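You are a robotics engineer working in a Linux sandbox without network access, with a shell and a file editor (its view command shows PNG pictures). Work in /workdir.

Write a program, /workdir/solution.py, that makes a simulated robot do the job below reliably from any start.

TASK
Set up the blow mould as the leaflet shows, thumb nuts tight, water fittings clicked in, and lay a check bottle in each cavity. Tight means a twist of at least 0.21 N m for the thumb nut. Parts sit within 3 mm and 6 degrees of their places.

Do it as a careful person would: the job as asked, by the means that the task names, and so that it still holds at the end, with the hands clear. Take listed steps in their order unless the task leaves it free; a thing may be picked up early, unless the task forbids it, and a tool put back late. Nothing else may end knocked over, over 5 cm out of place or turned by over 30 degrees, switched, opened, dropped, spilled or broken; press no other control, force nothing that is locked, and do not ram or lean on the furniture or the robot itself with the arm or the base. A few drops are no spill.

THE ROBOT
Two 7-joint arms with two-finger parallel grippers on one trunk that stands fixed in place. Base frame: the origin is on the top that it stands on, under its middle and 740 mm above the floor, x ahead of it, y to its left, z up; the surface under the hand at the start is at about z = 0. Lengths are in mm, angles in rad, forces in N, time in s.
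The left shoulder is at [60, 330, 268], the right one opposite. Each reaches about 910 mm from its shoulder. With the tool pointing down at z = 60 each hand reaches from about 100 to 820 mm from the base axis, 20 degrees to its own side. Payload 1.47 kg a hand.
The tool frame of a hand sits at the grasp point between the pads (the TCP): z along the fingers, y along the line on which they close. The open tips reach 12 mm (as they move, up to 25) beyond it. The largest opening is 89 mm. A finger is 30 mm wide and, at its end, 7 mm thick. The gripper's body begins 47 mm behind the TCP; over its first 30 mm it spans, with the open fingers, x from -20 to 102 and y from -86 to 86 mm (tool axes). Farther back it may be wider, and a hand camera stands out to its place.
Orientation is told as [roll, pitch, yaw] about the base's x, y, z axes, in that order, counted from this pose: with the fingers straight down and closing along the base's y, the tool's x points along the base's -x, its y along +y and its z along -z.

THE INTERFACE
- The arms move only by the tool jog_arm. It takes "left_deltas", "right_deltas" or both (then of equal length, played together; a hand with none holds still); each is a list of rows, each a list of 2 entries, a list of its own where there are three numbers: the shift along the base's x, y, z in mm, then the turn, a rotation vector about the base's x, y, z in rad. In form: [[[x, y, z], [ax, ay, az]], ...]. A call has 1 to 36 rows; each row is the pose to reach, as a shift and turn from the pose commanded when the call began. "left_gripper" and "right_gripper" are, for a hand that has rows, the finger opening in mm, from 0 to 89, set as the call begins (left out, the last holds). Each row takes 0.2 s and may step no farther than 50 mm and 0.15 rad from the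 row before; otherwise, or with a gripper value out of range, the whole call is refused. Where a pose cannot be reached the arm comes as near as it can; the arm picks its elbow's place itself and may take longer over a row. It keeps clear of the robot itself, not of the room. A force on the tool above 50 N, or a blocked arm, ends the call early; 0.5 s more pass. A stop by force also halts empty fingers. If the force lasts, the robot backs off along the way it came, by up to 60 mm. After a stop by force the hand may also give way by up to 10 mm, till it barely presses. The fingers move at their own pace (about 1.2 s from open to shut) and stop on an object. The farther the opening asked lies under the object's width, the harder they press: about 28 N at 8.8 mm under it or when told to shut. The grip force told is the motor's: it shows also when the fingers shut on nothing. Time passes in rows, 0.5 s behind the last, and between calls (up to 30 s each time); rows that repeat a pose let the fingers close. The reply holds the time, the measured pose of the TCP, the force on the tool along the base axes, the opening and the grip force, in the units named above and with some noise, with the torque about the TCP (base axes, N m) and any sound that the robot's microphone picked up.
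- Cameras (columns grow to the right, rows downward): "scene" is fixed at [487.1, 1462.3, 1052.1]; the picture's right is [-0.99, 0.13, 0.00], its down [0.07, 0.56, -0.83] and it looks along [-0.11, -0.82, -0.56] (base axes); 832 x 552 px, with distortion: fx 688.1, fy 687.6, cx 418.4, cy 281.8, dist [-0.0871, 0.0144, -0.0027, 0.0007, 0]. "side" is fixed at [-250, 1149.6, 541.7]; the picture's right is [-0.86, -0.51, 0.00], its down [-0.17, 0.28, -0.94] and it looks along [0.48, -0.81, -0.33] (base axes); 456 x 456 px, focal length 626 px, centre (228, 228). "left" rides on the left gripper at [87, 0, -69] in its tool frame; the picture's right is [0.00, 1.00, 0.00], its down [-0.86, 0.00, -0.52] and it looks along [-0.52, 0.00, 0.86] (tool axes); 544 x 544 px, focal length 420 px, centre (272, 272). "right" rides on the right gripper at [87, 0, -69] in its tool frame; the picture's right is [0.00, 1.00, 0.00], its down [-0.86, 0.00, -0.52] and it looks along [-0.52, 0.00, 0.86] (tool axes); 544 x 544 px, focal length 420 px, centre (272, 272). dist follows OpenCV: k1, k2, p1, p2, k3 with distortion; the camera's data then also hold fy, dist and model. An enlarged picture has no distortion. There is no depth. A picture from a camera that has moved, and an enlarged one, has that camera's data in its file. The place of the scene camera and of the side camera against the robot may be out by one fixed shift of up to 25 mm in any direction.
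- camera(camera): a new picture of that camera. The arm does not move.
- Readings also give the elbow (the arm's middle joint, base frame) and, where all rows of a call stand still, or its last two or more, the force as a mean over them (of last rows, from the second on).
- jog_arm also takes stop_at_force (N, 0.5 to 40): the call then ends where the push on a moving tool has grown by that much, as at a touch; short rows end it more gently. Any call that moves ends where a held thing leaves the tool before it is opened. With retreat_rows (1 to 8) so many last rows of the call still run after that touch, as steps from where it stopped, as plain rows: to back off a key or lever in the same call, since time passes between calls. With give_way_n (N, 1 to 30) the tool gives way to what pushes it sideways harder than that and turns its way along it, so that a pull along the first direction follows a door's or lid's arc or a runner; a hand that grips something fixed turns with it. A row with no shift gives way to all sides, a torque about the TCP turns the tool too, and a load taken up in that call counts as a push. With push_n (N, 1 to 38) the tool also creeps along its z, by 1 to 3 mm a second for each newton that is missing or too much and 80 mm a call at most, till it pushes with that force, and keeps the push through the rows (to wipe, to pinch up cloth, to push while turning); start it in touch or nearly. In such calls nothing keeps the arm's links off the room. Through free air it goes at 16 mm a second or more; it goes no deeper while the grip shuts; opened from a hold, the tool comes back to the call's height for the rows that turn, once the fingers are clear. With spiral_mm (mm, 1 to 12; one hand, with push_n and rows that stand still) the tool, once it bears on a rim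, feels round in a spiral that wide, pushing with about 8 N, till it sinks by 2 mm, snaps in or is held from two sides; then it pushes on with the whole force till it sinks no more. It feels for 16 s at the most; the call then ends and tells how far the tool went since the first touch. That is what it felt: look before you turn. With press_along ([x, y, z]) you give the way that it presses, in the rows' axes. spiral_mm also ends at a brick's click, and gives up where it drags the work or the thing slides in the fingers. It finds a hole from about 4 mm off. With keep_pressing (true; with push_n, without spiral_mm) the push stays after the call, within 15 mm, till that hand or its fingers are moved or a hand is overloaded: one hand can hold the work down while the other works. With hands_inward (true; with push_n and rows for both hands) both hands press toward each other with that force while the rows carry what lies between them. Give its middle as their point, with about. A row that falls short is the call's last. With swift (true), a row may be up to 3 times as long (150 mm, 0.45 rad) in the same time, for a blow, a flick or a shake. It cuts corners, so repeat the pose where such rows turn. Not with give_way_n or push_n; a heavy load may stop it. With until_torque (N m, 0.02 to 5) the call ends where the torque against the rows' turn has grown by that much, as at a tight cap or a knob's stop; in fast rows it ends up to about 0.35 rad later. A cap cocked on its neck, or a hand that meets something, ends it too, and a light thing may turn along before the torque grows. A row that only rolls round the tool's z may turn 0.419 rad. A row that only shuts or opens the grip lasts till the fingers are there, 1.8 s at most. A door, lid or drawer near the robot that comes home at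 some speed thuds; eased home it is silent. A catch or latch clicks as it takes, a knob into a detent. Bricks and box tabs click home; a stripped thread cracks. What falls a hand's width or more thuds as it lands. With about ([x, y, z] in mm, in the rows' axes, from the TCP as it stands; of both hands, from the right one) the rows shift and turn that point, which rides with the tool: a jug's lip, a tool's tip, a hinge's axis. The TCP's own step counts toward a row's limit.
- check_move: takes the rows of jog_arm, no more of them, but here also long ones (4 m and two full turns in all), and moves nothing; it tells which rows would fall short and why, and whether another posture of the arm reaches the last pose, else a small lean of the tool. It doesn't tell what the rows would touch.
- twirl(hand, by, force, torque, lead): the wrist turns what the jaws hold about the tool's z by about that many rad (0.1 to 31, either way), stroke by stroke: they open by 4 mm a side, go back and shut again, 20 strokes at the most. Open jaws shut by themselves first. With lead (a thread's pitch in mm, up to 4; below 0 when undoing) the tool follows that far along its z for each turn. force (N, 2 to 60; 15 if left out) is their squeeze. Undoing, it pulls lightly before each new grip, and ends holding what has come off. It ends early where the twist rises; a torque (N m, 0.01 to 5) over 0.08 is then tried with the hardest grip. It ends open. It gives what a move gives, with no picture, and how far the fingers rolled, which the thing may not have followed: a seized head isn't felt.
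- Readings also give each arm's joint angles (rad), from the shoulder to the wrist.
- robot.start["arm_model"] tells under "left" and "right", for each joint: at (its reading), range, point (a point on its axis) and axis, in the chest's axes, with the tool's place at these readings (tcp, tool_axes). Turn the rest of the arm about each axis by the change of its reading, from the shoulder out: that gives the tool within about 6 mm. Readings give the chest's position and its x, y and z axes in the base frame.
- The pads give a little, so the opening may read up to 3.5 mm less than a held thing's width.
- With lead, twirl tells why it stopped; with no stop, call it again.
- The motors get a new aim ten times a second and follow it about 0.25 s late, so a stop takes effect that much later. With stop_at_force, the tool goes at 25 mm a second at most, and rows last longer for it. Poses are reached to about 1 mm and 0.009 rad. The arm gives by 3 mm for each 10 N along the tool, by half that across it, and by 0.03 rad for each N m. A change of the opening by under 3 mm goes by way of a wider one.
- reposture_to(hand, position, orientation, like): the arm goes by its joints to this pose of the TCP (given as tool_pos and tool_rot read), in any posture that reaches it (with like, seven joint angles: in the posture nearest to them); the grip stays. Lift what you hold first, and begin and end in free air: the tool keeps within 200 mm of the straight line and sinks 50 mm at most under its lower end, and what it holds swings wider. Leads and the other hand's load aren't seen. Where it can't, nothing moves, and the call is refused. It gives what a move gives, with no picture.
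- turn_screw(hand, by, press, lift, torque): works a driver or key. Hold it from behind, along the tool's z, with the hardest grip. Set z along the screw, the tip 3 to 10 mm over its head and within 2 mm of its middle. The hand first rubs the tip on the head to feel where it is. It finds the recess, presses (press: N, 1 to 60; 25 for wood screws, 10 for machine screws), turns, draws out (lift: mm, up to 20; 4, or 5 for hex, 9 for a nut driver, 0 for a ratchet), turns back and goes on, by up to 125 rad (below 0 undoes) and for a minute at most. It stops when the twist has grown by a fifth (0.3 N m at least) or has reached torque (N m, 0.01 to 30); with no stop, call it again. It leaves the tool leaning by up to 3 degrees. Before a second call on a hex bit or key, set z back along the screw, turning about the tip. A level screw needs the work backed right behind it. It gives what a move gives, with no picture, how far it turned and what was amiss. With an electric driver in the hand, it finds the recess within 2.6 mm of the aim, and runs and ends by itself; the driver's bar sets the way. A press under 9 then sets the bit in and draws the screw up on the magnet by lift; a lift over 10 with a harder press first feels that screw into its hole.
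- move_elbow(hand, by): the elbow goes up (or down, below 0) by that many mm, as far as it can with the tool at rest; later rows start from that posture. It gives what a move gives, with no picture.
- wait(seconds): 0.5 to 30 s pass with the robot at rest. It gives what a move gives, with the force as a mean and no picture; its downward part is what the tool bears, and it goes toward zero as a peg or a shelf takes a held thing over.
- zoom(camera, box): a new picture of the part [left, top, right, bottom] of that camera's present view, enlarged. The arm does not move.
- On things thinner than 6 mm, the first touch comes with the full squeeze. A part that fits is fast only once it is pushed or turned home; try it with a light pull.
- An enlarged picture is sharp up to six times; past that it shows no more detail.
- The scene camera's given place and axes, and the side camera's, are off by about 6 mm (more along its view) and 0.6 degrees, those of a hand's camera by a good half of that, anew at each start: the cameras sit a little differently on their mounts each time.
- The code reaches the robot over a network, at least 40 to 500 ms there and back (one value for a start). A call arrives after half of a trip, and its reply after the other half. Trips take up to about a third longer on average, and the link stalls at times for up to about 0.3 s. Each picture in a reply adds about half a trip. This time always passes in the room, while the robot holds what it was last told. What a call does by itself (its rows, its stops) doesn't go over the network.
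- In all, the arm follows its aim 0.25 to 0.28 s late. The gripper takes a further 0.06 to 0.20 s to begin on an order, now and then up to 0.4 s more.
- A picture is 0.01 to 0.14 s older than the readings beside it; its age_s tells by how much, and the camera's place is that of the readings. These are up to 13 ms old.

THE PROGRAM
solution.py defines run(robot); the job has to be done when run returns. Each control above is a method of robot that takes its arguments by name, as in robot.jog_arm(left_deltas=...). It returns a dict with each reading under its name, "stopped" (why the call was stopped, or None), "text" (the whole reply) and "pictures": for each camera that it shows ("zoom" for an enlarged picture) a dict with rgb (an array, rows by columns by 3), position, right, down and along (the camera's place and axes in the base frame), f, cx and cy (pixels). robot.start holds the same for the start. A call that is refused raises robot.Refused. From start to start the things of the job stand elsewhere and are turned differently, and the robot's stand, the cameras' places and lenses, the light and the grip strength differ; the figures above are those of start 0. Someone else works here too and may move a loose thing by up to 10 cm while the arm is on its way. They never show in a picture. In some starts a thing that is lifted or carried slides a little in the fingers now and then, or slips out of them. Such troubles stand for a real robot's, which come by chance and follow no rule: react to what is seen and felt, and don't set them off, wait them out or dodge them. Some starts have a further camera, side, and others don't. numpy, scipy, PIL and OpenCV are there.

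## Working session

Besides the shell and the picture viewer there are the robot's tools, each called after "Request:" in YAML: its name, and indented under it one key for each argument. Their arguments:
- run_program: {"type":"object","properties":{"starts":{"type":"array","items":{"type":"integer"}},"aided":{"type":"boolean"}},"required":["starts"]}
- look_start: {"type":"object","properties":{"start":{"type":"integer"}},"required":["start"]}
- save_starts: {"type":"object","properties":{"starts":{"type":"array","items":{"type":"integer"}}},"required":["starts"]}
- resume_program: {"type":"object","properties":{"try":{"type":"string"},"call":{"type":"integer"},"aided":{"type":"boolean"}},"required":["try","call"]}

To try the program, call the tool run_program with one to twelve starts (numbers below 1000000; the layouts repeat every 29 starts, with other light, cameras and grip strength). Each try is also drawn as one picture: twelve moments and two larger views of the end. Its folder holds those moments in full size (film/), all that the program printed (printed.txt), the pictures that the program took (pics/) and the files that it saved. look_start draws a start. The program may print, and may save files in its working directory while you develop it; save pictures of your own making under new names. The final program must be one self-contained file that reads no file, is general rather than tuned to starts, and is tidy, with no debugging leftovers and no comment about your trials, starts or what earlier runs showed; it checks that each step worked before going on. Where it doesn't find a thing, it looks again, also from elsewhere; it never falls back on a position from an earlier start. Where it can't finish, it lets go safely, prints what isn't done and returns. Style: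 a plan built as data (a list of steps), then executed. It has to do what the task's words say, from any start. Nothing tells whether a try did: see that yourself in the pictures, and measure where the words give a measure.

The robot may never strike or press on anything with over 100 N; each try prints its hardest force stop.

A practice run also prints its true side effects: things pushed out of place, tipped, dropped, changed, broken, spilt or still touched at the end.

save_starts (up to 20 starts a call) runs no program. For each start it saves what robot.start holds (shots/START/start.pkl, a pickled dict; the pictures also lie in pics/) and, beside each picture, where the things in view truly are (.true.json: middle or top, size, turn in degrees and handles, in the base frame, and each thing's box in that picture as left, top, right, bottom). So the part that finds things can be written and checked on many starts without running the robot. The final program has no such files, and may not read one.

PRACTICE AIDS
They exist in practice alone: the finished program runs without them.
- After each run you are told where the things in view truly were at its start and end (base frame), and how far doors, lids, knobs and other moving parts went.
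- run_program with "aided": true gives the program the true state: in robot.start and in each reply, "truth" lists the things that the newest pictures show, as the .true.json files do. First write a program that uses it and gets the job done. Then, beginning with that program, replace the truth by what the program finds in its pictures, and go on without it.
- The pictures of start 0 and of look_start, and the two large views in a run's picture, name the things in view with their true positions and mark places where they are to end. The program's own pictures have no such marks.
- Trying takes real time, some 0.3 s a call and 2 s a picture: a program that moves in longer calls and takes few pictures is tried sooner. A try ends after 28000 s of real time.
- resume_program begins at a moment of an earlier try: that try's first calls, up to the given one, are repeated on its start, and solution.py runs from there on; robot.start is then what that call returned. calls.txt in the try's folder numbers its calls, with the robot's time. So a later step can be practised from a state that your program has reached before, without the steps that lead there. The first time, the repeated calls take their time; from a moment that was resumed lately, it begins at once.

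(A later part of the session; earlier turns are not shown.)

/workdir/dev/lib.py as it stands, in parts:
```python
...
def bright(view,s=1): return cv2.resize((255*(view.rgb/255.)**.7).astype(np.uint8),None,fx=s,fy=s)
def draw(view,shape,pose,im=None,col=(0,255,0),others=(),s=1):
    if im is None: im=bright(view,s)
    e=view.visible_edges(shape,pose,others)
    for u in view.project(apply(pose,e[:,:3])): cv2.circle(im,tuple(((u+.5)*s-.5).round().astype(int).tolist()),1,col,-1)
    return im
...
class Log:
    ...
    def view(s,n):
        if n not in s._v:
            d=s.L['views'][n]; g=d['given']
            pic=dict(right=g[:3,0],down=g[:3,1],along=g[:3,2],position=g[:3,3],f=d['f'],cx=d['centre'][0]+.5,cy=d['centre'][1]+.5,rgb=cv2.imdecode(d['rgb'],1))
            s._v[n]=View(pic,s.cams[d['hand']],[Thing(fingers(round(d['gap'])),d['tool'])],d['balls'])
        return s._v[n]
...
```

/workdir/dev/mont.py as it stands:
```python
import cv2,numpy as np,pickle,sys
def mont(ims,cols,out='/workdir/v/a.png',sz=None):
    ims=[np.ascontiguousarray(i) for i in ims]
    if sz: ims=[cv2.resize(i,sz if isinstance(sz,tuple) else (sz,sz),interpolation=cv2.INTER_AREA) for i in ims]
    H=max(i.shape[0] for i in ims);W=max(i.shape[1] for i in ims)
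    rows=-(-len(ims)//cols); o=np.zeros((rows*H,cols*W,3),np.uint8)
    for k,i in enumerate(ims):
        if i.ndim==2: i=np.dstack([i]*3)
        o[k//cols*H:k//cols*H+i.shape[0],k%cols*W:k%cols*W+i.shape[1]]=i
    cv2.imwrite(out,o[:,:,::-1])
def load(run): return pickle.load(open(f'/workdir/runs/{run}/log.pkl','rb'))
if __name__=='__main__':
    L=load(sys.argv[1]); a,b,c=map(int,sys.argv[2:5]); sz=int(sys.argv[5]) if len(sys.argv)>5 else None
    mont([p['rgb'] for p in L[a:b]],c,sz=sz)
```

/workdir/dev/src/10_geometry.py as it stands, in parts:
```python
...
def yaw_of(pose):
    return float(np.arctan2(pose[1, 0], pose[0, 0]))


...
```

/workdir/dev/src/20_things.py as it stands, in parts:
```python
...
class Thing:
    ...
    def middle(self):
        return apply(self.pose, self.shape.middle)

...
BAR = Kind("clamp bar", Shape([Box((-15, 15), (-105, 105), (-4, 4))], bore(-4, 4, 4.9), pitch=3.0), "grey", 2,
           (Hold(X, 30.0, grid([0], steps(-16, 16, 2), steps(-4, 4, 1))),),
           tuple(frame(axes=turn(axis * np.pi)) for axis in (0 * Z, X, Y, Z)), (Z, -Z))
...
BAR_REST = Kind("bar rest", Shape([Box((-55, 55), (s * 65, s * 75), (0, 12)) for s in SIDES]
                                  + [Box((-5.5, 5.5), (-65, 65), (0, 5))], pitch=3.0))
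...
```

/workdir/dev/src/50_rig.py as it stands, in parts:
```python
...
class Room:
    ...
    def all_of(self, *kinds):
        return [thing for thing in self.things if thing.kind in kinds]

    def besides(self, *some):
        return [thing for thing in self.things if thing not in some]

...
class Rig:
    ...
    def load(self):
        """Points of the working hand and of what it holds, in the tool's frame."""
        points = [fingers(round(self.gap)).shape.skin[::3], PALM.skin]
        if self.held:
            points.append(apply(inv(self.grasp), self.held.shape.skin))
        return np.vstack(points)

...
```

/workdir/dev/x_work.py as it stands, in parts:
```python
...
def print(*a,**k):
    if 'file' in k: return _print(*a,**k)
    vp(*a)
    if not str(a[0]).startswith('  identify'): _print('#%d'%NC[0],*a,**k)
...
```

```bash
cd /workdir; cat dev/src/80*.py dev/src/90*.py dev/src/95*.py; cat dev/x_work.py dev/build.py dev/lib.py dev/ed.py
```

```text
# ---------------------------------------------------------------- doing the steps

ATTEMPTS = 10
TIGHT = 0.32        # N m, with a margin over what the task asks
THREAD_LEAD = 1.25


class Worker:
    """Carries out the steps of the plan."""

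    def __init__(self, robot):
        self.rig = Rig(robot)
        self.room, self.eyes = self.rig.room, Eyes(self.rig)
        self.planner = Planner(self.rig, self.eyes)
        self.fitted = {}        # the part of each step that is done, by the step's name
        self.origin = None      # where the held thing was taken from

    def carry_out(self, step):
        """Work at a step until its part is seen to sit in its place."""
        for _ in range(ATTEMPTS):
            try:
                try:
                    self.advance(step)
                except Lost:
                    raise
                except Trouble as trouble:
                    print(f"{step.name}: {trouble}")
                    self.put_back()
            except Lost as lost:
                print(f"{step.name}: {lost}")
                self.clear_off()
                self.eyes.find_again(lost.thing)
            if step.name in self.fitted:
                return
        raise Trouble(f"gave up on the {step.name}")

    def goal(self, step):
        return self.eyes.mould.pose @ step.place

    def part_for(self, step):
        if not any(not thing.placed for thing in self.room.all_of(step.kind)):
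            self.eyes.search()
        loose = [thing for thing in self.room.all_of(step.kind) if not thing.placed]
        if not loose:
            raise Trouble(f"no {step.kind.name} is to be found")
        return min(loose, key=lambda thing: norm(thing.pose[:3, 3] - self.goal(step)[:3, 3]))

    def advance(self, step):
        """Bring a step's part to its place, or at least to where it is easier to take."""
        thing = self.part_for(step)
        ends = shifted(self.goal(step), Z * step.drop) @ np.array(step.kind.likes)
        move = self.planner.direct(thing, ends, axial=step.kind is NUT)
        if move is None:
            move = self.planner.by_way_of_bench(thing)
            self.pick_up(thing, move)
            self.carry(move)
            self.set_down(move.end.place, move.end.opening)
            self.eyes.find_again(thing)
            return
        self.pick_up(thing, move)
        self.carry(move)
        getattr(self, step.action)(step, thing, shifted(move.end.place, -Z * step.drop), move.end.opening)
        self.confirm(step, thing)

    def confirm(self, step, thing):
        """See that a part sits in its place."""
        goal = self.eyes.mould_for[self.rig.hand] @ step.place
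        thing.pose = goal
        seen = self.eyes.sight(thing, 3)
        if seen.merit < 0.45 or norm(seen.middle - thing.middle) > 2.0:
            raise Lost(thing, "is not seen in its place")
        thing.pose, thing.placed, self.fitted[step.name] = seen.pose, True, thing

    # ---- taking and leaving

    def pick_up(self, thing, move):
        rig, start, grip = self.rig, move.start, move.grip
        self.planner.failed.append((move.hand, start.place @ grip.pose))
        rig.travel(move.hand, start.posture, hover_over(start.place @ grip.pose, start.place, thing.kind))
        rig.jaws(start.opening)
        seen = self.eyes.sight(thing, 8)
        if seen.merit < 0.45 and not thing.rechecked:
            self.planner.failed.pop()
            raise Lost(thing, "is not where it was")
        place = seen.pose @ inv(thing.pose) @ start.place if seen.merit > 0.45 else start.place
        thing.pose, tool = place, place @ grip.pose
        if rig.hand_clearance(tool[None], start.opening, [thing])[0] < -0.5 or not rig.can_glide(tool):
            raise Trouble(f"the hand does not get at the {thing.kind.name}")
        if not rig.approach(tool, way_out(tool), 16):
            raise Lost(thing, "could not be reached")
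        rig.jaws(0)
        if not -3.5 < rig.gap - grip.width < 2:
            rig.jaws(start.opening)
            raise Lost(thing, "was not gripped squarely")
        self.planner.failed.pop()
        self.origin = Stop(0, place, start.opening, start.posture)
        rig.take(thing, grip.pose)
        rig.rise()

    def carry(self, move):
        end = move.end
        self.rig.travel(move.hand, end.posture, hover_over(end.place @ move.grip.pose, end.place, self.rig.held.kind))

    def set_down(self, place, opening):
        rig = self.rig
        self.eyes.check_grasp()
        rig.approach(shifted(place, -Z) @ rig.grasp, way_out(place @ rig.grasp), 10, force=2.5)
        self.let_go(opening)

    def let_go(self, opening):
        self.rig.held = None
        self.rig.jaws(opening)
        self.rig.rise()

    def put_back(self):
        """Return what the hand holds to where it was taken from."""
        rig, thing, origin = self.rig, self.rig.held, self.origin
        rig.rise()
        if thing:
            rig.travel(rig.hand, origin.posture, hover_over(origin.place @ rig.grasp, origin.place, thing.kind))
            rig.approach(origin.place @ rig.grasp, way_out(origin.place @ rig.grasp), 10, force=2.5)
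            self.let_go(origin.opening)
            raise Lost(thing, "was put back")

    def clear_off(self):
        self.rig.rise()

    # ---- fitting

    def insert(self, step, place, leads=(), depth=0.0):
        """Lower the held part by way of some offsets to depth mm above its place, feeling for the seat at need.

        Gives the place as the hand's camera has it.
        """
        rig, thing, hover = self.rig, self.rig.held, self.rig.aim
        for _ in range(3):
            self.eyes.check_grasp()
            seat = self.eyes.mould_error(apply(place, thing.shape.middle)) @ place
            way = [shifted(seat, offset) @ rig.grasp for offset in leads or [Z * (step.entry + 3)]]
            if rig.hand_clearance((shifted(seat, Z * (depth + step.drop)) @ rig.grasp)[None], rig.gap, [thing])[0] < -1:
                raise Trouble(f"the {thing.kind.name} has slid too far in the fingers")
            if all(rig.glide(tool, 4, stop_at_force=4) for tool in way):
                rig.trim()
                rig.glide(shifted(rig.aim, Z * (seat[2, 3] + depth - 0.7 - thing.pose[2, 3])), 1.5, stop_at_force=4)
                if thing.pose[2, 3] - seat[2, 3] > max(step.entry - 4, depth + 1.5):
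                    rig.stand(2, push_n=9, spiral_mm=3.5, press_along=[0, 0, -1])
                if thing.pose[2, 3] - seat[2, 3] < max(step.entry - 4, depth + 1.5):
                    return seat
            rig.glide(shifted(rig.aim, Z * (hover[2, 3] - rig.aim[2, 3])), 8)
        raise Trouble(f"the {thing.kind.name} does not go in")

    def set_in(self, step, thing, place, opening):
        self.insert(step, place)
        self.let_go(opening)

    def push_to_end(self, step, thing, place, opening):
        """Lower an insert a little short of its end of the pocket, and slide it up to that end."""
        rig, outward = self.rig, self.eyes.mould.pose[:3, 0] * np.sign(step.place[0, 3])
        self.insert(step, shifted(place, -4 * outward), depth=2.5)
        rig.glide(shifted(rig.aim, 5.5 * outward), 1, stop_at_force=7)
        rig.glide(shifted(rig.aim, -Z * 3), 1, stop_at_force=5)
        self.let_go(opening)

    def lay_on_stud(self, step, thing, place, opening):
        """Bring a bar down beside the inserts' blocks, and in over its stud."""
        outward, over_stud = self.eyes.mould.pose[:3, 0] * np.sign(step.place[0, 3]), STUD_TOP - MOULD_TOP + 2
        self.insert(step, place, [Z * (step.entry + 5) + 3 * outward, Z * over_stud + 3 * outward, Z * over_stud],
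                    depth=1)
        self.let_go(opening)

    def screw_down(self, step, thing, place, opening):
        rig = self.rig
        self.insert(step, place, depth=step.entry - 1.5)
        rig.held = None
        for _ in range(8):
            reply = rig.command("twirl", None, hand=rig.hand, by=20, lead=THREAD_LEAD, torque=TIGHT)
            if reply["stopped"]:
                break
        self.let_go(opening)

    def click_in(self, step, thing, place, opening):
        self.insert(step, place, depth=6)
        reply = self.rig.stand(6, push_n=30, press_along=[0, 0, -1])
        self.let_go(opening)

    def lay_in_cavity(self, step, thing, place, opening):
        self.insert(step, place, depth=step.drop)
        self.let_go(opening)
# ---------------------------------------------------------------- the plan

# place: the part's pose in the mould's frame. entry: how far above it the part meets its seat's rim.
# drop: how far above it the part may be let go.
Step = namedtuple("Step", "name kind place entry action drop", defaults=[0])
BLUE_SIDE, RED_SIDE = SIDES
BOTTLE_LIE = turn(Y * np.pi / 2)
INSERT_TOP = POCKET_FLOOR + INSERT_HEIGHT


def insert_step(kind, x, side, action):
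    return Step(f"{kind.name} on the {side_name(side)} side", kind, frame((x, side * POCKET_Y, POCKET_FLOOR)),
                INSERT_HEIGHT if kind is BODY else MOULD_TOP - POCKET_FLOOR, action)


def stud_step(kind, end, height, entry, action, drop=0):
    return Step(f"{kind.name} on the {'far' if end > 0 else 'near'} stud", kind, frame((end * STUD_X, 0, height)),
                entry, action, drop)


def hole_step(kind, x, side, spigot, action):
    return Step(f"{kind.name} on the {side_name(side)} side", kind, frame((x, side * HOLE_Y, MOULD_TOP - spigot)),
                spigot, action)


def side_name(side):
    return "blue" if side == BLUE_SIDE else "red"


PLAN = [
    *(insert_step(BASE, -49.25, side, "push_to_end") for side in SIDES),
    *(insert_step(NECK, 44.75, side, "push_to_end") for side in SIDES),
    *(insert_step(BODY, -4.5, side, "set_in") for side in SIDES),
    *(stud_step(BAR, end, MOULD_TOP + 4.1, 22.5, "lay_on_stud", 3) for end in SIDES),
    *(stud_step(NUT, end, MOULD_TOP + 8.1, 10.1, "screw_down") for end in SIDES),
    hole_step(BLUE, PORT_X, BLUE_SIDE, 11, "click_in"),
    hole_step(RED, PORT_X, RED_SIDE, 11, "click_in"),
    *(hole_step(BUSH, -side * GUIDE_X, side, 12.9, "set_in") for side in SIDES),
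    *(hole_step(PIN, side * GUIDE_X, side, 12.8, "set_in") for side in SIDES),
    *(Step(f"check bottle on the {side_name(side)} side", BOTTLE,
           frame((-37.3, side * POCKET_Y, INSERT_TOP), BOTTLE_LIE), 23, "lay_in_cavity", 6) for side in SIDES),
]
def run(robot):
    worker = Worker(robot)
    try:
        worker.eyes.survey()
        for step in PLAN:
            worker.carry_out(step)
    except Trouble as trouble:
        print(f"Stopped: {trouble}.")
    for step in PLAN:
        if step.name not in worker.fitted:
            print(f"Not done: {step.name}.")
exec(open('/workdir/dev/x_log.py').read())
import resource,traceback,re,sys,io
VERB=open('verbose.txt','w')
def vp(*a): print(*a,file=VERB,flush=True)
NC=[0]; TRUTH={}
class Spy:
    def __init__(s,r): s.r=r; s.start=r.start; s.Refused=r.Refused
    def __getattr__(s,n):
        f=getattr(s.r,n)
        def g(**k):
            out=f(**k); NC[0]+=1
            if 'truth' in out: TRUTH['now']=out['truth']
            if n in('jog_arm','twirl','reposture_to'):
                h=W[0].rig.hand; d=k.get(h+'_deltas'); opts={a:b for a,b in k.items() if not a.endswith('_deltas') and a not in('like','orientation','position','hand')}
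                extra=[l for l in out['text'].split('\n') if not re.match(r'(t|left_\w+( angles)?|right_\w+( angles)?|chest \w+):',l)]
                vp('   #%d'%NC[0],n[:5],h[0],np.round(d[-1][0],1) if d else '',len(d) if d else '',opts or '','->',np.array(out[h+'_tool_pos']),'F',np.array(out[h+'_contact_force']),'gap',out[h+'_finger_gap'],' | '.join(extra)[:400])
            return out
        return g
W=[]
def wrap(cls,name,after):
    f=getattr(cls,name)
    def g(self,*a,**k):
        pre=self.rig.grasp.copy() if self.rig.grasp is not None else None; t=time.time()
        r=f(self,*a,**k); after(self,a,r,pre,time.time()-t); return r
    setattr(cls,name,g)
def tilt(p): return np.degrees(np.arccos(np.clip(-p[2,2],-1,1)))
def a_direct(s,a,m,pre,t):
    if m: vp(' move',a[0].kind.name,a[0].middle.round(),'%s c%.1f(%.1f %.1f %.1f) tilt %.0f->%.0f open %.0f tip %s end %s %.0fs'%(m.hand,m.cost,m.grip.cost,m.start.cost,m.end.cost,tilt(m.start.place@m.grip.pose),tilt(m.end.place@m.grip.pose),m.start.opening-m.grip.width,(m.grip.pose[:3,3]+tip(m.grip.width)*m.grip.pose[:3,2]).round(0),m.end.place[:3,3].round(0),t))
wrap(Planner,'direct',a_direct)
def a_sight(s,a,r,pre,t):
    vp('  sight v%d'%r.views[0].n,a[0].kind.name,'shift',r.middle-a[0].middle,'turn %.3f'%mismatch(r.kind,r.pose,a[0].pose)[1],'merit %.2f'%r.merit); LOG.setdefault('sights',[]).append((r.views[0].n,r.kind.name,a[0].pose,r.pose,[(x.kind.name,x.pose) for x in s.room.besides(a[0])]))
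wrap(Eyes,'sight',a_sight)
_agree=agreement; LAST=[]
def agreement(*a,**k):
    r=_agree(*a,**k); LAST.append(r); del LAST[:-3]; return r
_cg=Eyes.check_grasp
def cg(s):
    pre=s.rig.grasp.copy(); th=s.rig.held; p0=th.pose
    try: _cg(s)
    finally:
        d=inv(s.rig.grasp)@pre; m=apply(inv(pre),th.shape.middle)
        vp('  grasp v%d'%(len(LOG['views'])-1),'slide',apply(d,m)-m,'turn',rotvec(d[:3,:3])*1000,'agree',np.array(LAST[-2:])); LOG.setdefault('grasps',[]).append((len(LOG['views'])-1,th.kind.name,p0,th.pose,[(x.kind.name,x.pose) for x in s.room.besides(th)]))
Eyes.check_grasp=cg
wrap(Eyes,'mould_error',lambda s,a,r,pre,t: vp('  mould v%d'%(len(LOG['views'])-1),'vs own',apply(r@s.mould.pose@inv(s.mould_for[s.rig.hand]),a[0])-a[0],'vs mean',apply(r,a[0])-a[0],'yaw %.1f'%(1000*yaw_of(r)),'agree %.2f'%LAST[-1]))
_print=print
def print(*a,**k):
    if 'file' in k: return _print(*a,**k)
    vp(*a)
    if not str(a[0]).startswith('  identify'): _print('#%d'%NC[0],*a,**k)
_co=Worker.carry_out
def snap(w): pickle.dump(dict(room=[(x.kind.name,x.pose,x.placed,x.merit) for x in w.room.things],cams={h:(c.correction,c.tint) for h,c in w.rig.cameras.items()},mf=w.eyes.mould_for,bench=w.eyes.bench,aims=w.rig.aims,hand=w.rig.hand,parked=w.rig.parked,fitted={k:w.room.things.index(t) for k,t in w.fitted.items()},start={k:W[1][k] for k in('arm_model','chest position')},call=NC[0],tool=w.rig.tool()),open('snap%d.pkl'%NC[0],'wb'))
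def co(s,step):
    if 'surveyed' not in LOG: LOG['surveyed']=[(x.kind.name,x.pose) for x in s.room.things]; LOG['bench']=s.eyes.bench
    vp('== STEP',step.name,'call',NC[0],'real %.0f'%(time.time()-T0)); snap(s); _co(s,step)
Worker.carry_out=co
_init=Worker.__init__
def init(s,robot):
    W.append(s); W.append(robot.start)
    import os
    if 'arm_model' not in robot.start or robot.start['t']>1:
        kinds={k.name:k for k in (*SMALL_KINDS,BAR,MOULD,TRAY,BAR_REST,LEAFLET,ARM_COLUMN,POLE)}
        d=pickle.load(open(open('/workdir/dev/resume.txt').read().strip(),'rb')); robot.start={**robot.start,**d['start']}; W[1]=robot.start
        _init(s,robot); s.room.things[:]=[Thing(kinds[n],p,placed=pl,merit=m) for n,p,pl,m in d['room']]
        for h,(c,t) in d['cams'].items(): s.rig.cameras[h].correction,s.rig.cameras[h].tint=c,t
        s.eyes.mould=s.room.all_of(MOULD)[0]; s.eyes.mould_for=d['mf']; s.eyes.bench=d['bench']; s.rig.aims=d['aims']; s.rig.hand=d['hand']; s.rig.parked=d['parked']; NC[0]=d['call']
        s.fitted={k:s.room.things[i] for k,i in d['fitted'].items()}; s.eyes.survey=lambda:None
        co0=Worker.carry_out; Worker.carry_out=lambda self,st: None if st.name in self.fitted else co0(self,st)
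    else: _init(s,robot)
Worker.__init__=init
_run=run
def run(robot):
    try: _run(Spy(robot))
    except Exception: print(traceback.format_exc())
    finally: save(W[0].rig)
    _print(' '*1200); _print('fitted',len(W[0].fitted),'calls',NC[0],'views',len(LOG['views']),'real %.0f cpu %.0f mem %d'%(time.time()-T0,time.process_time(),resource.getrusage(0).ru_maxrss/1000))
import glob,sys
def source(): return '\n\n'.join(open(f).read().rstrip('\n')+'\n' for f in sorted(glob.glob('/workdir/dev/src/*.py')))
if __name__=='__main__':
    s=source()
    if len(sys.argv)>1: s+="\nexec(open('/workdir/dev/%s').read())\n"%sys.argv[1]
    open('/workdir/solution.py','w').write(s); print(len(s.split('\n')),'lines')
import sys,time,pickle,glob; sys.path.insert(0,'/workdir/dev')
for _f in sorted(glob.glob('/workdir/dev/src/*.py')): exec(compile(open(_f).read(),_f,'exec'))
from mont import mont,load
np.set_printoptions(precision=2,suppress=True,linewidth=200)
CORR0={'left':frame([-.64,-3.15,7.04],turn(np.array([1.24,.68,6.39])*1e-3)),'right':frame([-.79,1.54,0],turn(np.array([-.16,.39,-.19])*1e-3))}
def bright(view,s=1): return cv2.resize((255*(view.rgb/255.)**.7).astype(np.uint8),None,fx=s,fy=s)
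def draw(view,shape,pose,im=None,col=(0,255,0),others=(),s=1):
    if im is None: im=bright(view,s)
    e=view.visible_edges(shape,pose,others)
    for u in view.project(apply(pose,e[:,:3])): cv2.circle(im,tuple(((u+.5)*s-.5).round().astype(int).tolist()),1,col,-1)
    return im
def startpkl(s): return pickle.load(open(f'/workdir/shots/{s}/start.pkl','rb'))
ALLK={k.name:k for k in (*SMALL_KINDS,BAR,MOULD,TRAY,BAR_REST,LEAFLET,ARM_COLUMN,POLE)}
class Log:
        if not path.endswith('.pkl'): path=sorted(glob.glob('/workdir/runs/%s*'%path))[0]+'/log.pkl'
        s.L=L=pickle.load(open(path,'rb')); s.cams={h:Camera(*c) for h,c in L['cameras'].items()}; s._v={}
        s.arms={h:Arm(L['start'],h) for h in HANDS}
    def view(s,n):
        if n not in s._v:
            d=s.L['views'][n]; g=d['given']
            pic=dict(right=g[:3,0],down=g[:3,1],along=g[:3,2],position=g[:3,3],f=d['f'],cx=d['centre'][0]+.5,cy=d['centre'][1]+.5,rgb=cv2.imdecode(d['rgb'],1))
            s._v[n]=View(pic,s.cams[d['hand']],[Thing(fingers(round(d['gap'])),d['tool'])],d['balls'])
        return s._v[n]
    def room(s,lst=None):
        r=Room(s.arms.values()); r.things=[Thing(ALLK[n],p.copy()) for n,p in (s.L['room'] if lst is None else lst)]; return r
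def sub(p,old,new):
    import glob
    if '/' not in p: p=glob.glob('/workdir/dev/src/%s*'%p)[0]
    s=open(p).read(); assert s.count(old)==1,(p,old,s.count(old)); open(p,'w').write(s.replace(old,new))
def cut(p,a,b,new):
    import glob
    if '/' not in p: p=glob.glob('/workdir/dev/src/%s*'%p)[0]
    s=open(p).read(); assert s.count(a)==1,(a,s.count(a)); i=s.index(a); j=len(s) if b is None else s.index(b,i+1); open(p,'w').write(s[:i]+new+s[j:])
```

View /workdir/v/b.png

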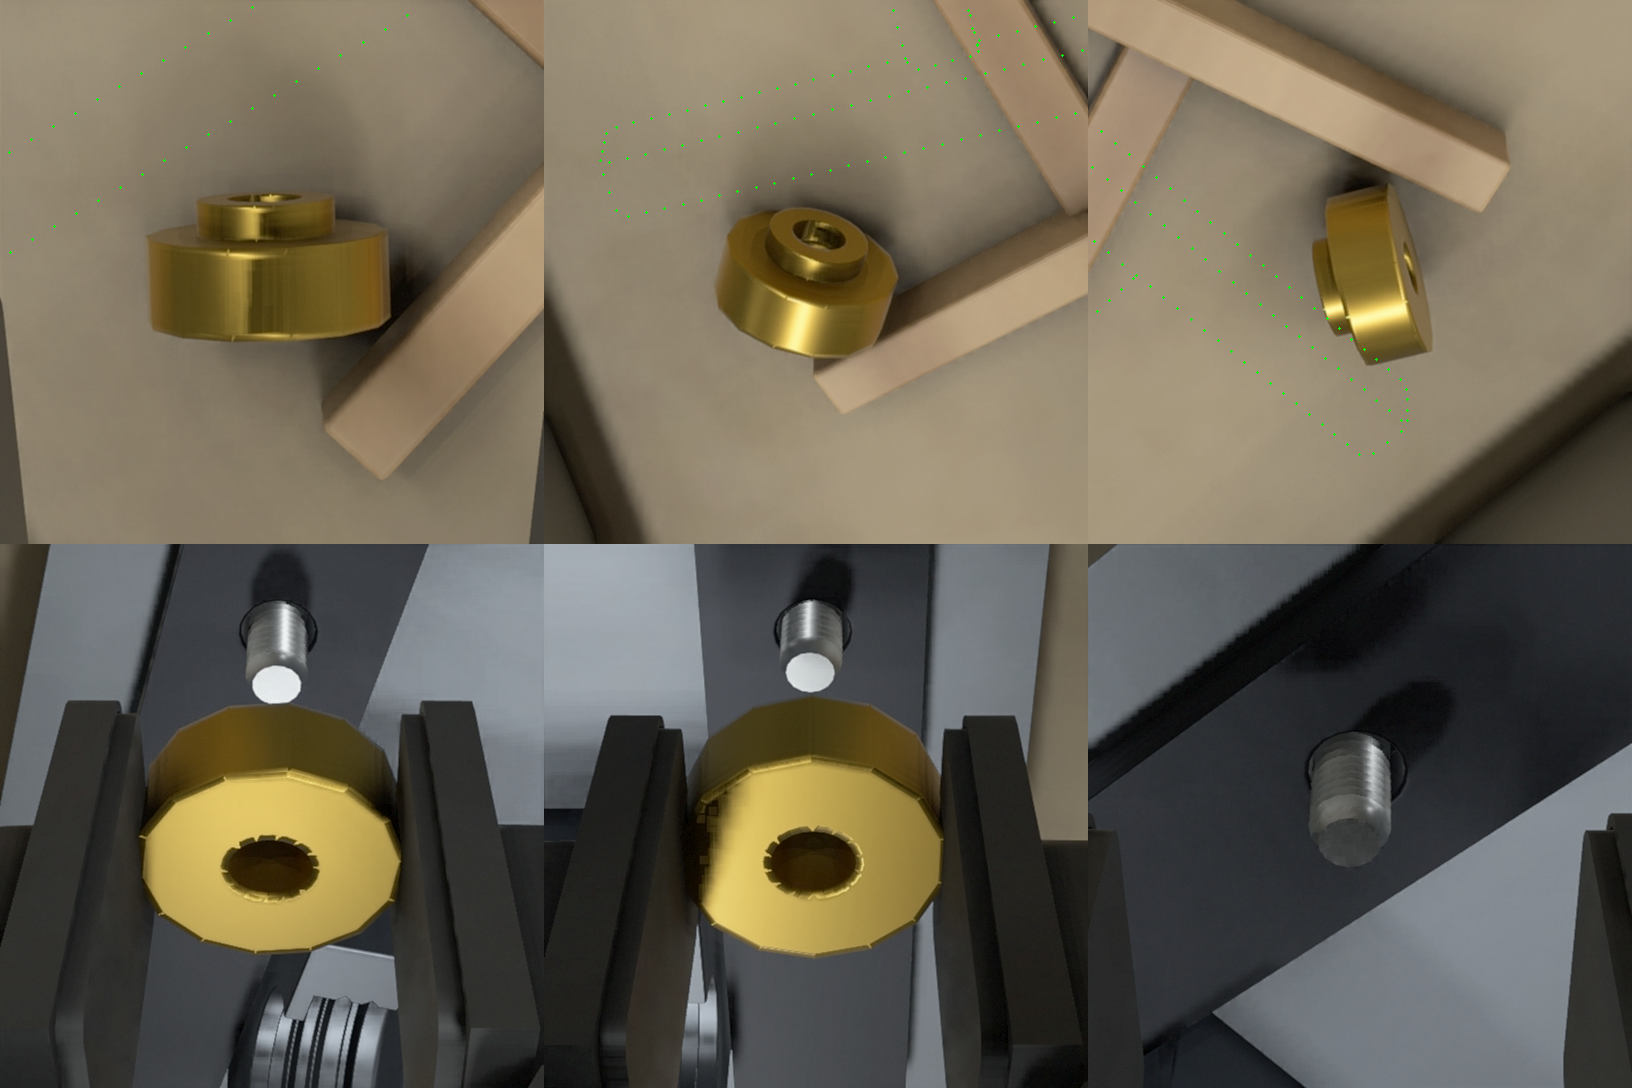

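View /workdir/v/a.png

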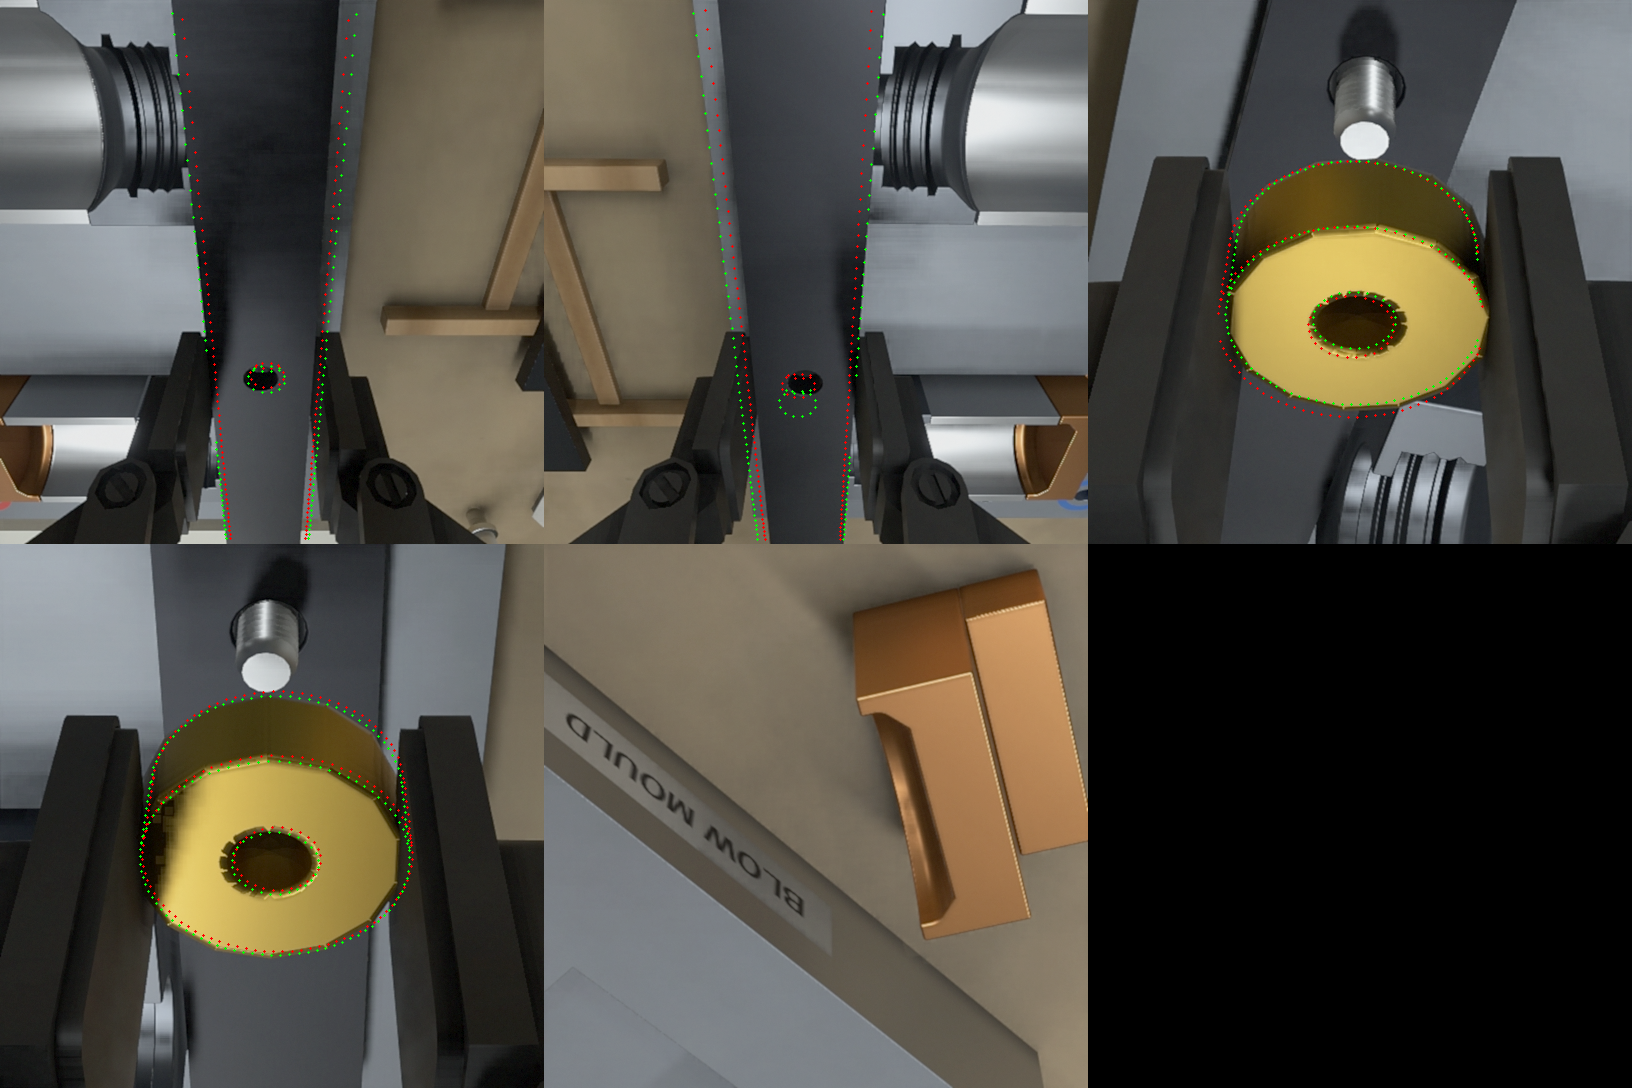

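```bash
cd /workdir; cat dev/x_log.py dev/t_v.py dev/mont.py; ls runs | tail -20; df -h /workdir | tail -1
```

```text
# dev logging hooks
import pickle,time
np.set_printoptions(precision=2,suppress=True,linewidth=200)
LOG={'views':[],'ident':[]}; T0=time.time()
def _slim(v): return dict(rgb=v.rgb,given=v.given,f=v.f,centre=v.centre,hand=v.hand,tool=v.screens[0].pose,gap=v.gap,balls=v.balls)
_view=Rig.view
def _v(self,*a,**k):
    v=_view(self,*a,**k); v.hand=self.hand; v.gap=self.gap; v.n=len(LOG['views']); d=_slim(v); d['rgb']=cv2.imencode('.png',v.rgb)[1]; LOG['views'].append(d); return v
Rig.view=_v
_identify=identify
def identify(kinds,point,views,room):
    t=time.time(); th=_identify(kinds,point,views,room)
    LOG['ident'].append(dict(kinds=[k.name for k in kinds],point=point,views=[v.n for v in views],room=[(x.kind.name,x.pose) for x in room.things],got=th and (th.kind.name,th.pose)))
    print('  identify#%d'%(len(LOG['ident'])-1),[k.name.split()[-1 if k.name.startswith(('guide','thumb','check','clamp')) else 0] for k in kinds],point.round(),'->',th and '%s %s tilt %.0f merit %.2f'%(th.kind.name,th.middle.round(1),np.degrees(angle(th.pose[:3,:3]@th.kind.rests[0],Z)),th.merit),'%.1fs'%(time.time()-t)); return th
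def save(rig):
    LOG['room']=[(x.kind.name,x.pose) for x in rig.room.things]; LOG['cameras']={h:(c.correction,c.tint) for h,c in rig.cameras.items()}; LOG['start']={k:rig.robot.start[k] for k in('arm_model','chest position')}
    pickle.dump(LOG,open('log.pkl','wb'))
exec(open('/workdir/dev/lib.py').read())
ims=[]
for a in sys.argv[1:]:
    run,ks=a.split(':'); g=Log(run); recs={r[0]:r for r in g.L.get('sights',[])+g.L.get('grasps',[])}
    for k in ks.split(','):
        raw=k.endswith('r'); k=int(k.rstrip('r')); v=g.view(k)
        if k in recs and not raw:
            _,n,p0,p1,room=recs[k]; room=g.room(room).things
            im=draw(v,ALLK[n].shape,p0,col=(255,0,0),others=room); ims.append(draw(v,ALLK[n].shape,p1,im,others=room))
        else: ims.append(bright(v))
mont(ims,3,sz=544)
import cv2,numpy as np,pickle,sys
def mont(ims,cols,out='/workdir/v/a.png',sz=None):
    ims=[np.ascontiguousarray(i) for i in ims]
    if sz: ims=[cv2.resize(i,sz if isinstance(sz,tuple) else (sz,sz),interpolation=cv2.INTER_AREA) for i in ims]
    H=max(i.shape[0] for i in ims);W=max(i.shape[1] for i in ims)
    rows=-(-len(ims)//cols); o=np.zeros((rows*H,cols*W,3),np.uint8)
    for k,i in enumerate(ims):
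        if i.ndim==2: i=np.dstack([i]*3)
        o[k//cols*H:k//cols*H+i.shape[0],k%cols*W:k%cols*W+i.shape[1]]=i
    cv2.imwrite(out,o[:,:,::-1])
def load(run): return pickle.load(open(f'/workdir/runs/{run}/log.pkl','rb'))
if __name__=='__main__':
    L=load(sys.argv[1]); a,b,c=map(int,sys.argv[2:5]); sz=int(sys.argv[5]) if len(sys.argv)>5 else None
    mont([p['rgb'] for p in L[a:b]],c,sz=sz)
020_start14
020_start19
020_start3
020_start4
020_start5
020_start7
021_start18
021_start4
022_start11
022_start14
022_start18
022_start25
022_start26
022_start27
022_start4
022_start5
023_start17
023_start2
023_start20
023_start6
/dev/vda        252G  3.1G   79G   4% /
```

```bash
cd /workdir; ls runs/023_start2 runs/023_start2/film | head -40; grep -i -n "rest" runs/023_start2/*.txt | head; python3 - <<'E'
import json,glob
for f in sorted(glob.glob('/workdir/shots/2/*.true.json')+glob.glob('/workdir/shots/2/*/*.true.json'))[:1]:
    print(f); d=json.load(open(f))
    for t in (d if isinstance(d,list) else d.get('things',d)): print(str(t)[:200])
E
cat > dev/t_tmp.py <<'E'
exec(open('/workdir/dev/lib.py').read())
g=Log('023_start2')
room=g.room(g.L['surveyed'])
for t in room.things: print(t.kind.name,t.middle.round(1),round(np.degrees(yaw_of(t.pose)),1))
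ims=[]
for k in (2,3,4,5,6,76):
    v=g.view(k); im=bright(v)
    for t in room.all_of(BAR_REST,BAR): im=draw(v,t.shape,t.pose,im,others=room.besides(t),col=(0,255,0) if t.kind is BAR_REST else (255,0,0))
    ims.append(im)
mont(ims,3,sz=544)
E
python3 dev/t_tmp.py
```

```text
runs/023_start2:
calls.txt
film
film.png
log.pkl
pics
printed.txt
snap110.pkl
snap130.pkl
snap180.pkl
snap201.pkl
snap224.pkl
snap241.pkl
snap258.pkl
snap343.pkl
snap361.pkl
solution.py
verbose.txt

runs/023_start2/film:
00_0s.png
01_38s.png
02_81s.png
03_126s.png
04_183s.png
05_275s.png
06_346s.png
07_478s.png
08_663s.png
09_824s.png
10_976s.png
11_1092s.png
/workdir/shots/2/pics/000_left.true.json
{'name': 'base insert', 'centre': [322.0, 279.0, 19.0], 'size': [56.0, 38.0, 38.0], 'yaw': 147.0, 'tilt': 0, 'foot_top_z': [0.0, 38.0]}
{'name': 'base insert', 'centre': [252.0, 139.0, 19.0], 'size': [56.0, 38.0, 38.0], 'yaw': -29.0, 'tilt': 0, 'foot_top_z': [0.0, 38.0]}
{'name': 'body insert', 'centre': [406.0, 86.0, 19.0], 'size': [56.0, 50.0, 38.0], 'yaw': -86.0, 'tilt': 0, 'foot_top_z': [0.0, 38.0], 'box': [344, 31, 440, 119]}
{'name': 'body insert', 'centre': [503.0, 69.0, 19.0], 'size': [56.0, 50.0, 38.0], 'yaw': 45.0, 'tilt': 0, 'foot_top_z': [0.0, 38.0], 'box': [305, 153, 400, 253]}
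{'name': 'neck insert', 'centre': [110.0, 147.0, 19.0], 'size': [56.0, 47.0, 38.0], 'yaw': 44.0, 'tilt': 0, 'foot_top_z': [0.0, 38.0]}
{'name': 'neck insert', 'centre': [558.0, 252.0, 19.0], 'size': [56.0, 47.0, 38.0], 'yaw': -63.0, 'tilt': 0, 'foot_top_z': [0.0, 38.0], 'box': [500, 225, 544, 289]}
{'name': 'clamp bar', 'centre': [456.0, -116.0, 16.0], 'size': [210.0, 30.0, 8.0], 'yaw': -90.0, 'tilt': 0, 'foot_top_z': [12.0, 20.0], 'box': [0, 123, 254, 164]}
{'name': 'guide pin', 'centre': [498.0, -488.0, 28.0], 'size': [20.0, 20.0, 55.0], 'yaw': -114.0, 'tilt': 0, 'foot_top_z': [0.0, 55.0]}
{'name': 'guide bush', 'centre': [345.0, -596.0, 18.0], 'size': [20.0, 20.0, 35.0], 'yaw': -119.0, 'tilt': 0, 'foot_top_z': [0.0, 35.0]}
{'name': 'check bottle', 'centre': [383.0, -421.0, 42.0], 'size': [47.0, 47.0, 85.0], 'yaw': -90.0, 'tilt': 90, 'foot_top_z': [17.0, 66.0]}
{'name': 'clamp bar', 'centre': [520.0, -116.0, 16.0], 'size': [210.0, 30.0, 8.0], 'yaw': -90.0, 'tilt': 0, 'foot_top_z': [12.0, 20.0], 'box': [3, 201, 255, 237]}
{'name': 'guide pin', 'centre': [524.0, -364.0, 28.0], 'size': [20.0, 20.0, 55.0], 'yaw': -123.0, 'tilt': 0, 'foot_top_z': [0.0, 55.0]}
{'name': 'guide bush', 'centre': [465.0, -357.0, 18.0], 'size': [20.0, 20.0, 35.0], 'yaw': 110.0, 'tilt': 0, 'foot_top_z': [0.0, 35.0]}
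{'name': 'check bottle', 'centre': [383.0, -501.0, 42.0], 'size': [47.0, 47.0, 85.0], 'yaw': -90.0, 'tilt': 90, 'foot_top_z': [17.0, 66.0]}
{'name': 'thumb nut', 'centre': [198.0, -587.0, 7.0], 'size': [28.0, 28.0, 14.0], 'yaw': -15.0, 'tilt': 0, 'foot_top_z': [0.0, 14.0]}
{'name': 'blue water fitting', 'centre': [399.0, -649.0, 18.0], 'size': [18.0, 18.0, 36.0], 'yaw': 13.0, 'tilt': 0, 'foot_top_z': [0.0, 36.0]}
arm column [ 35.5 329.9 134. ] 0.0
arm column [  35.5 -330.1  134. ] 0.0
camera pole [-52.   0. 450.] 0.0
mould [ 305.4 -151.    29.1] 0.1
leaflet [ 642.3 -148.8  129.2] 0.2
tray [ 310.7 -461.2   13. ] 0.1
clamp bar [ 455.6 -117.5   16. ] 0.0
clamp bar [ 519.8 -117.    16. ] 0.1
bar rest [ 488.3 -117.6    6. ] 0.2
check bottle [ 383.4 -501.7   41.5] 80.6
check bottle [ 383.4 -421.8   41.6] 97.2
blue water fitting [ 399.9 -650.5   18. ] 177.8
red water fitting [ 434.8 -308.7   18. ] 178.7
base insert [323.2 278.1  19.3] -122.8
base insert [252.7 137.9  17.5] 60.9
thumb nut [ 158.9 -126.3    7. ] 179.5
thumb nut [ 198.5 -587.8    7. ] -179.4
guide bush [ 344.8 -596.3   16.1] 3.6
guide bush [ 465.5 -358.    17.5] -179.9
body insert [406.3  84.8  19. ] -175.5
body insert [504.2  68.   18.5] -45.0
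neck insert [110.3 145.6  19. ] 134.3
neck insert [557.9 251.   19. ] 26.8
guide pin [ 498.5 -489.6   26.3] 178.1
guide pin [ 525.2 -365.6   26.9] 178.0
```

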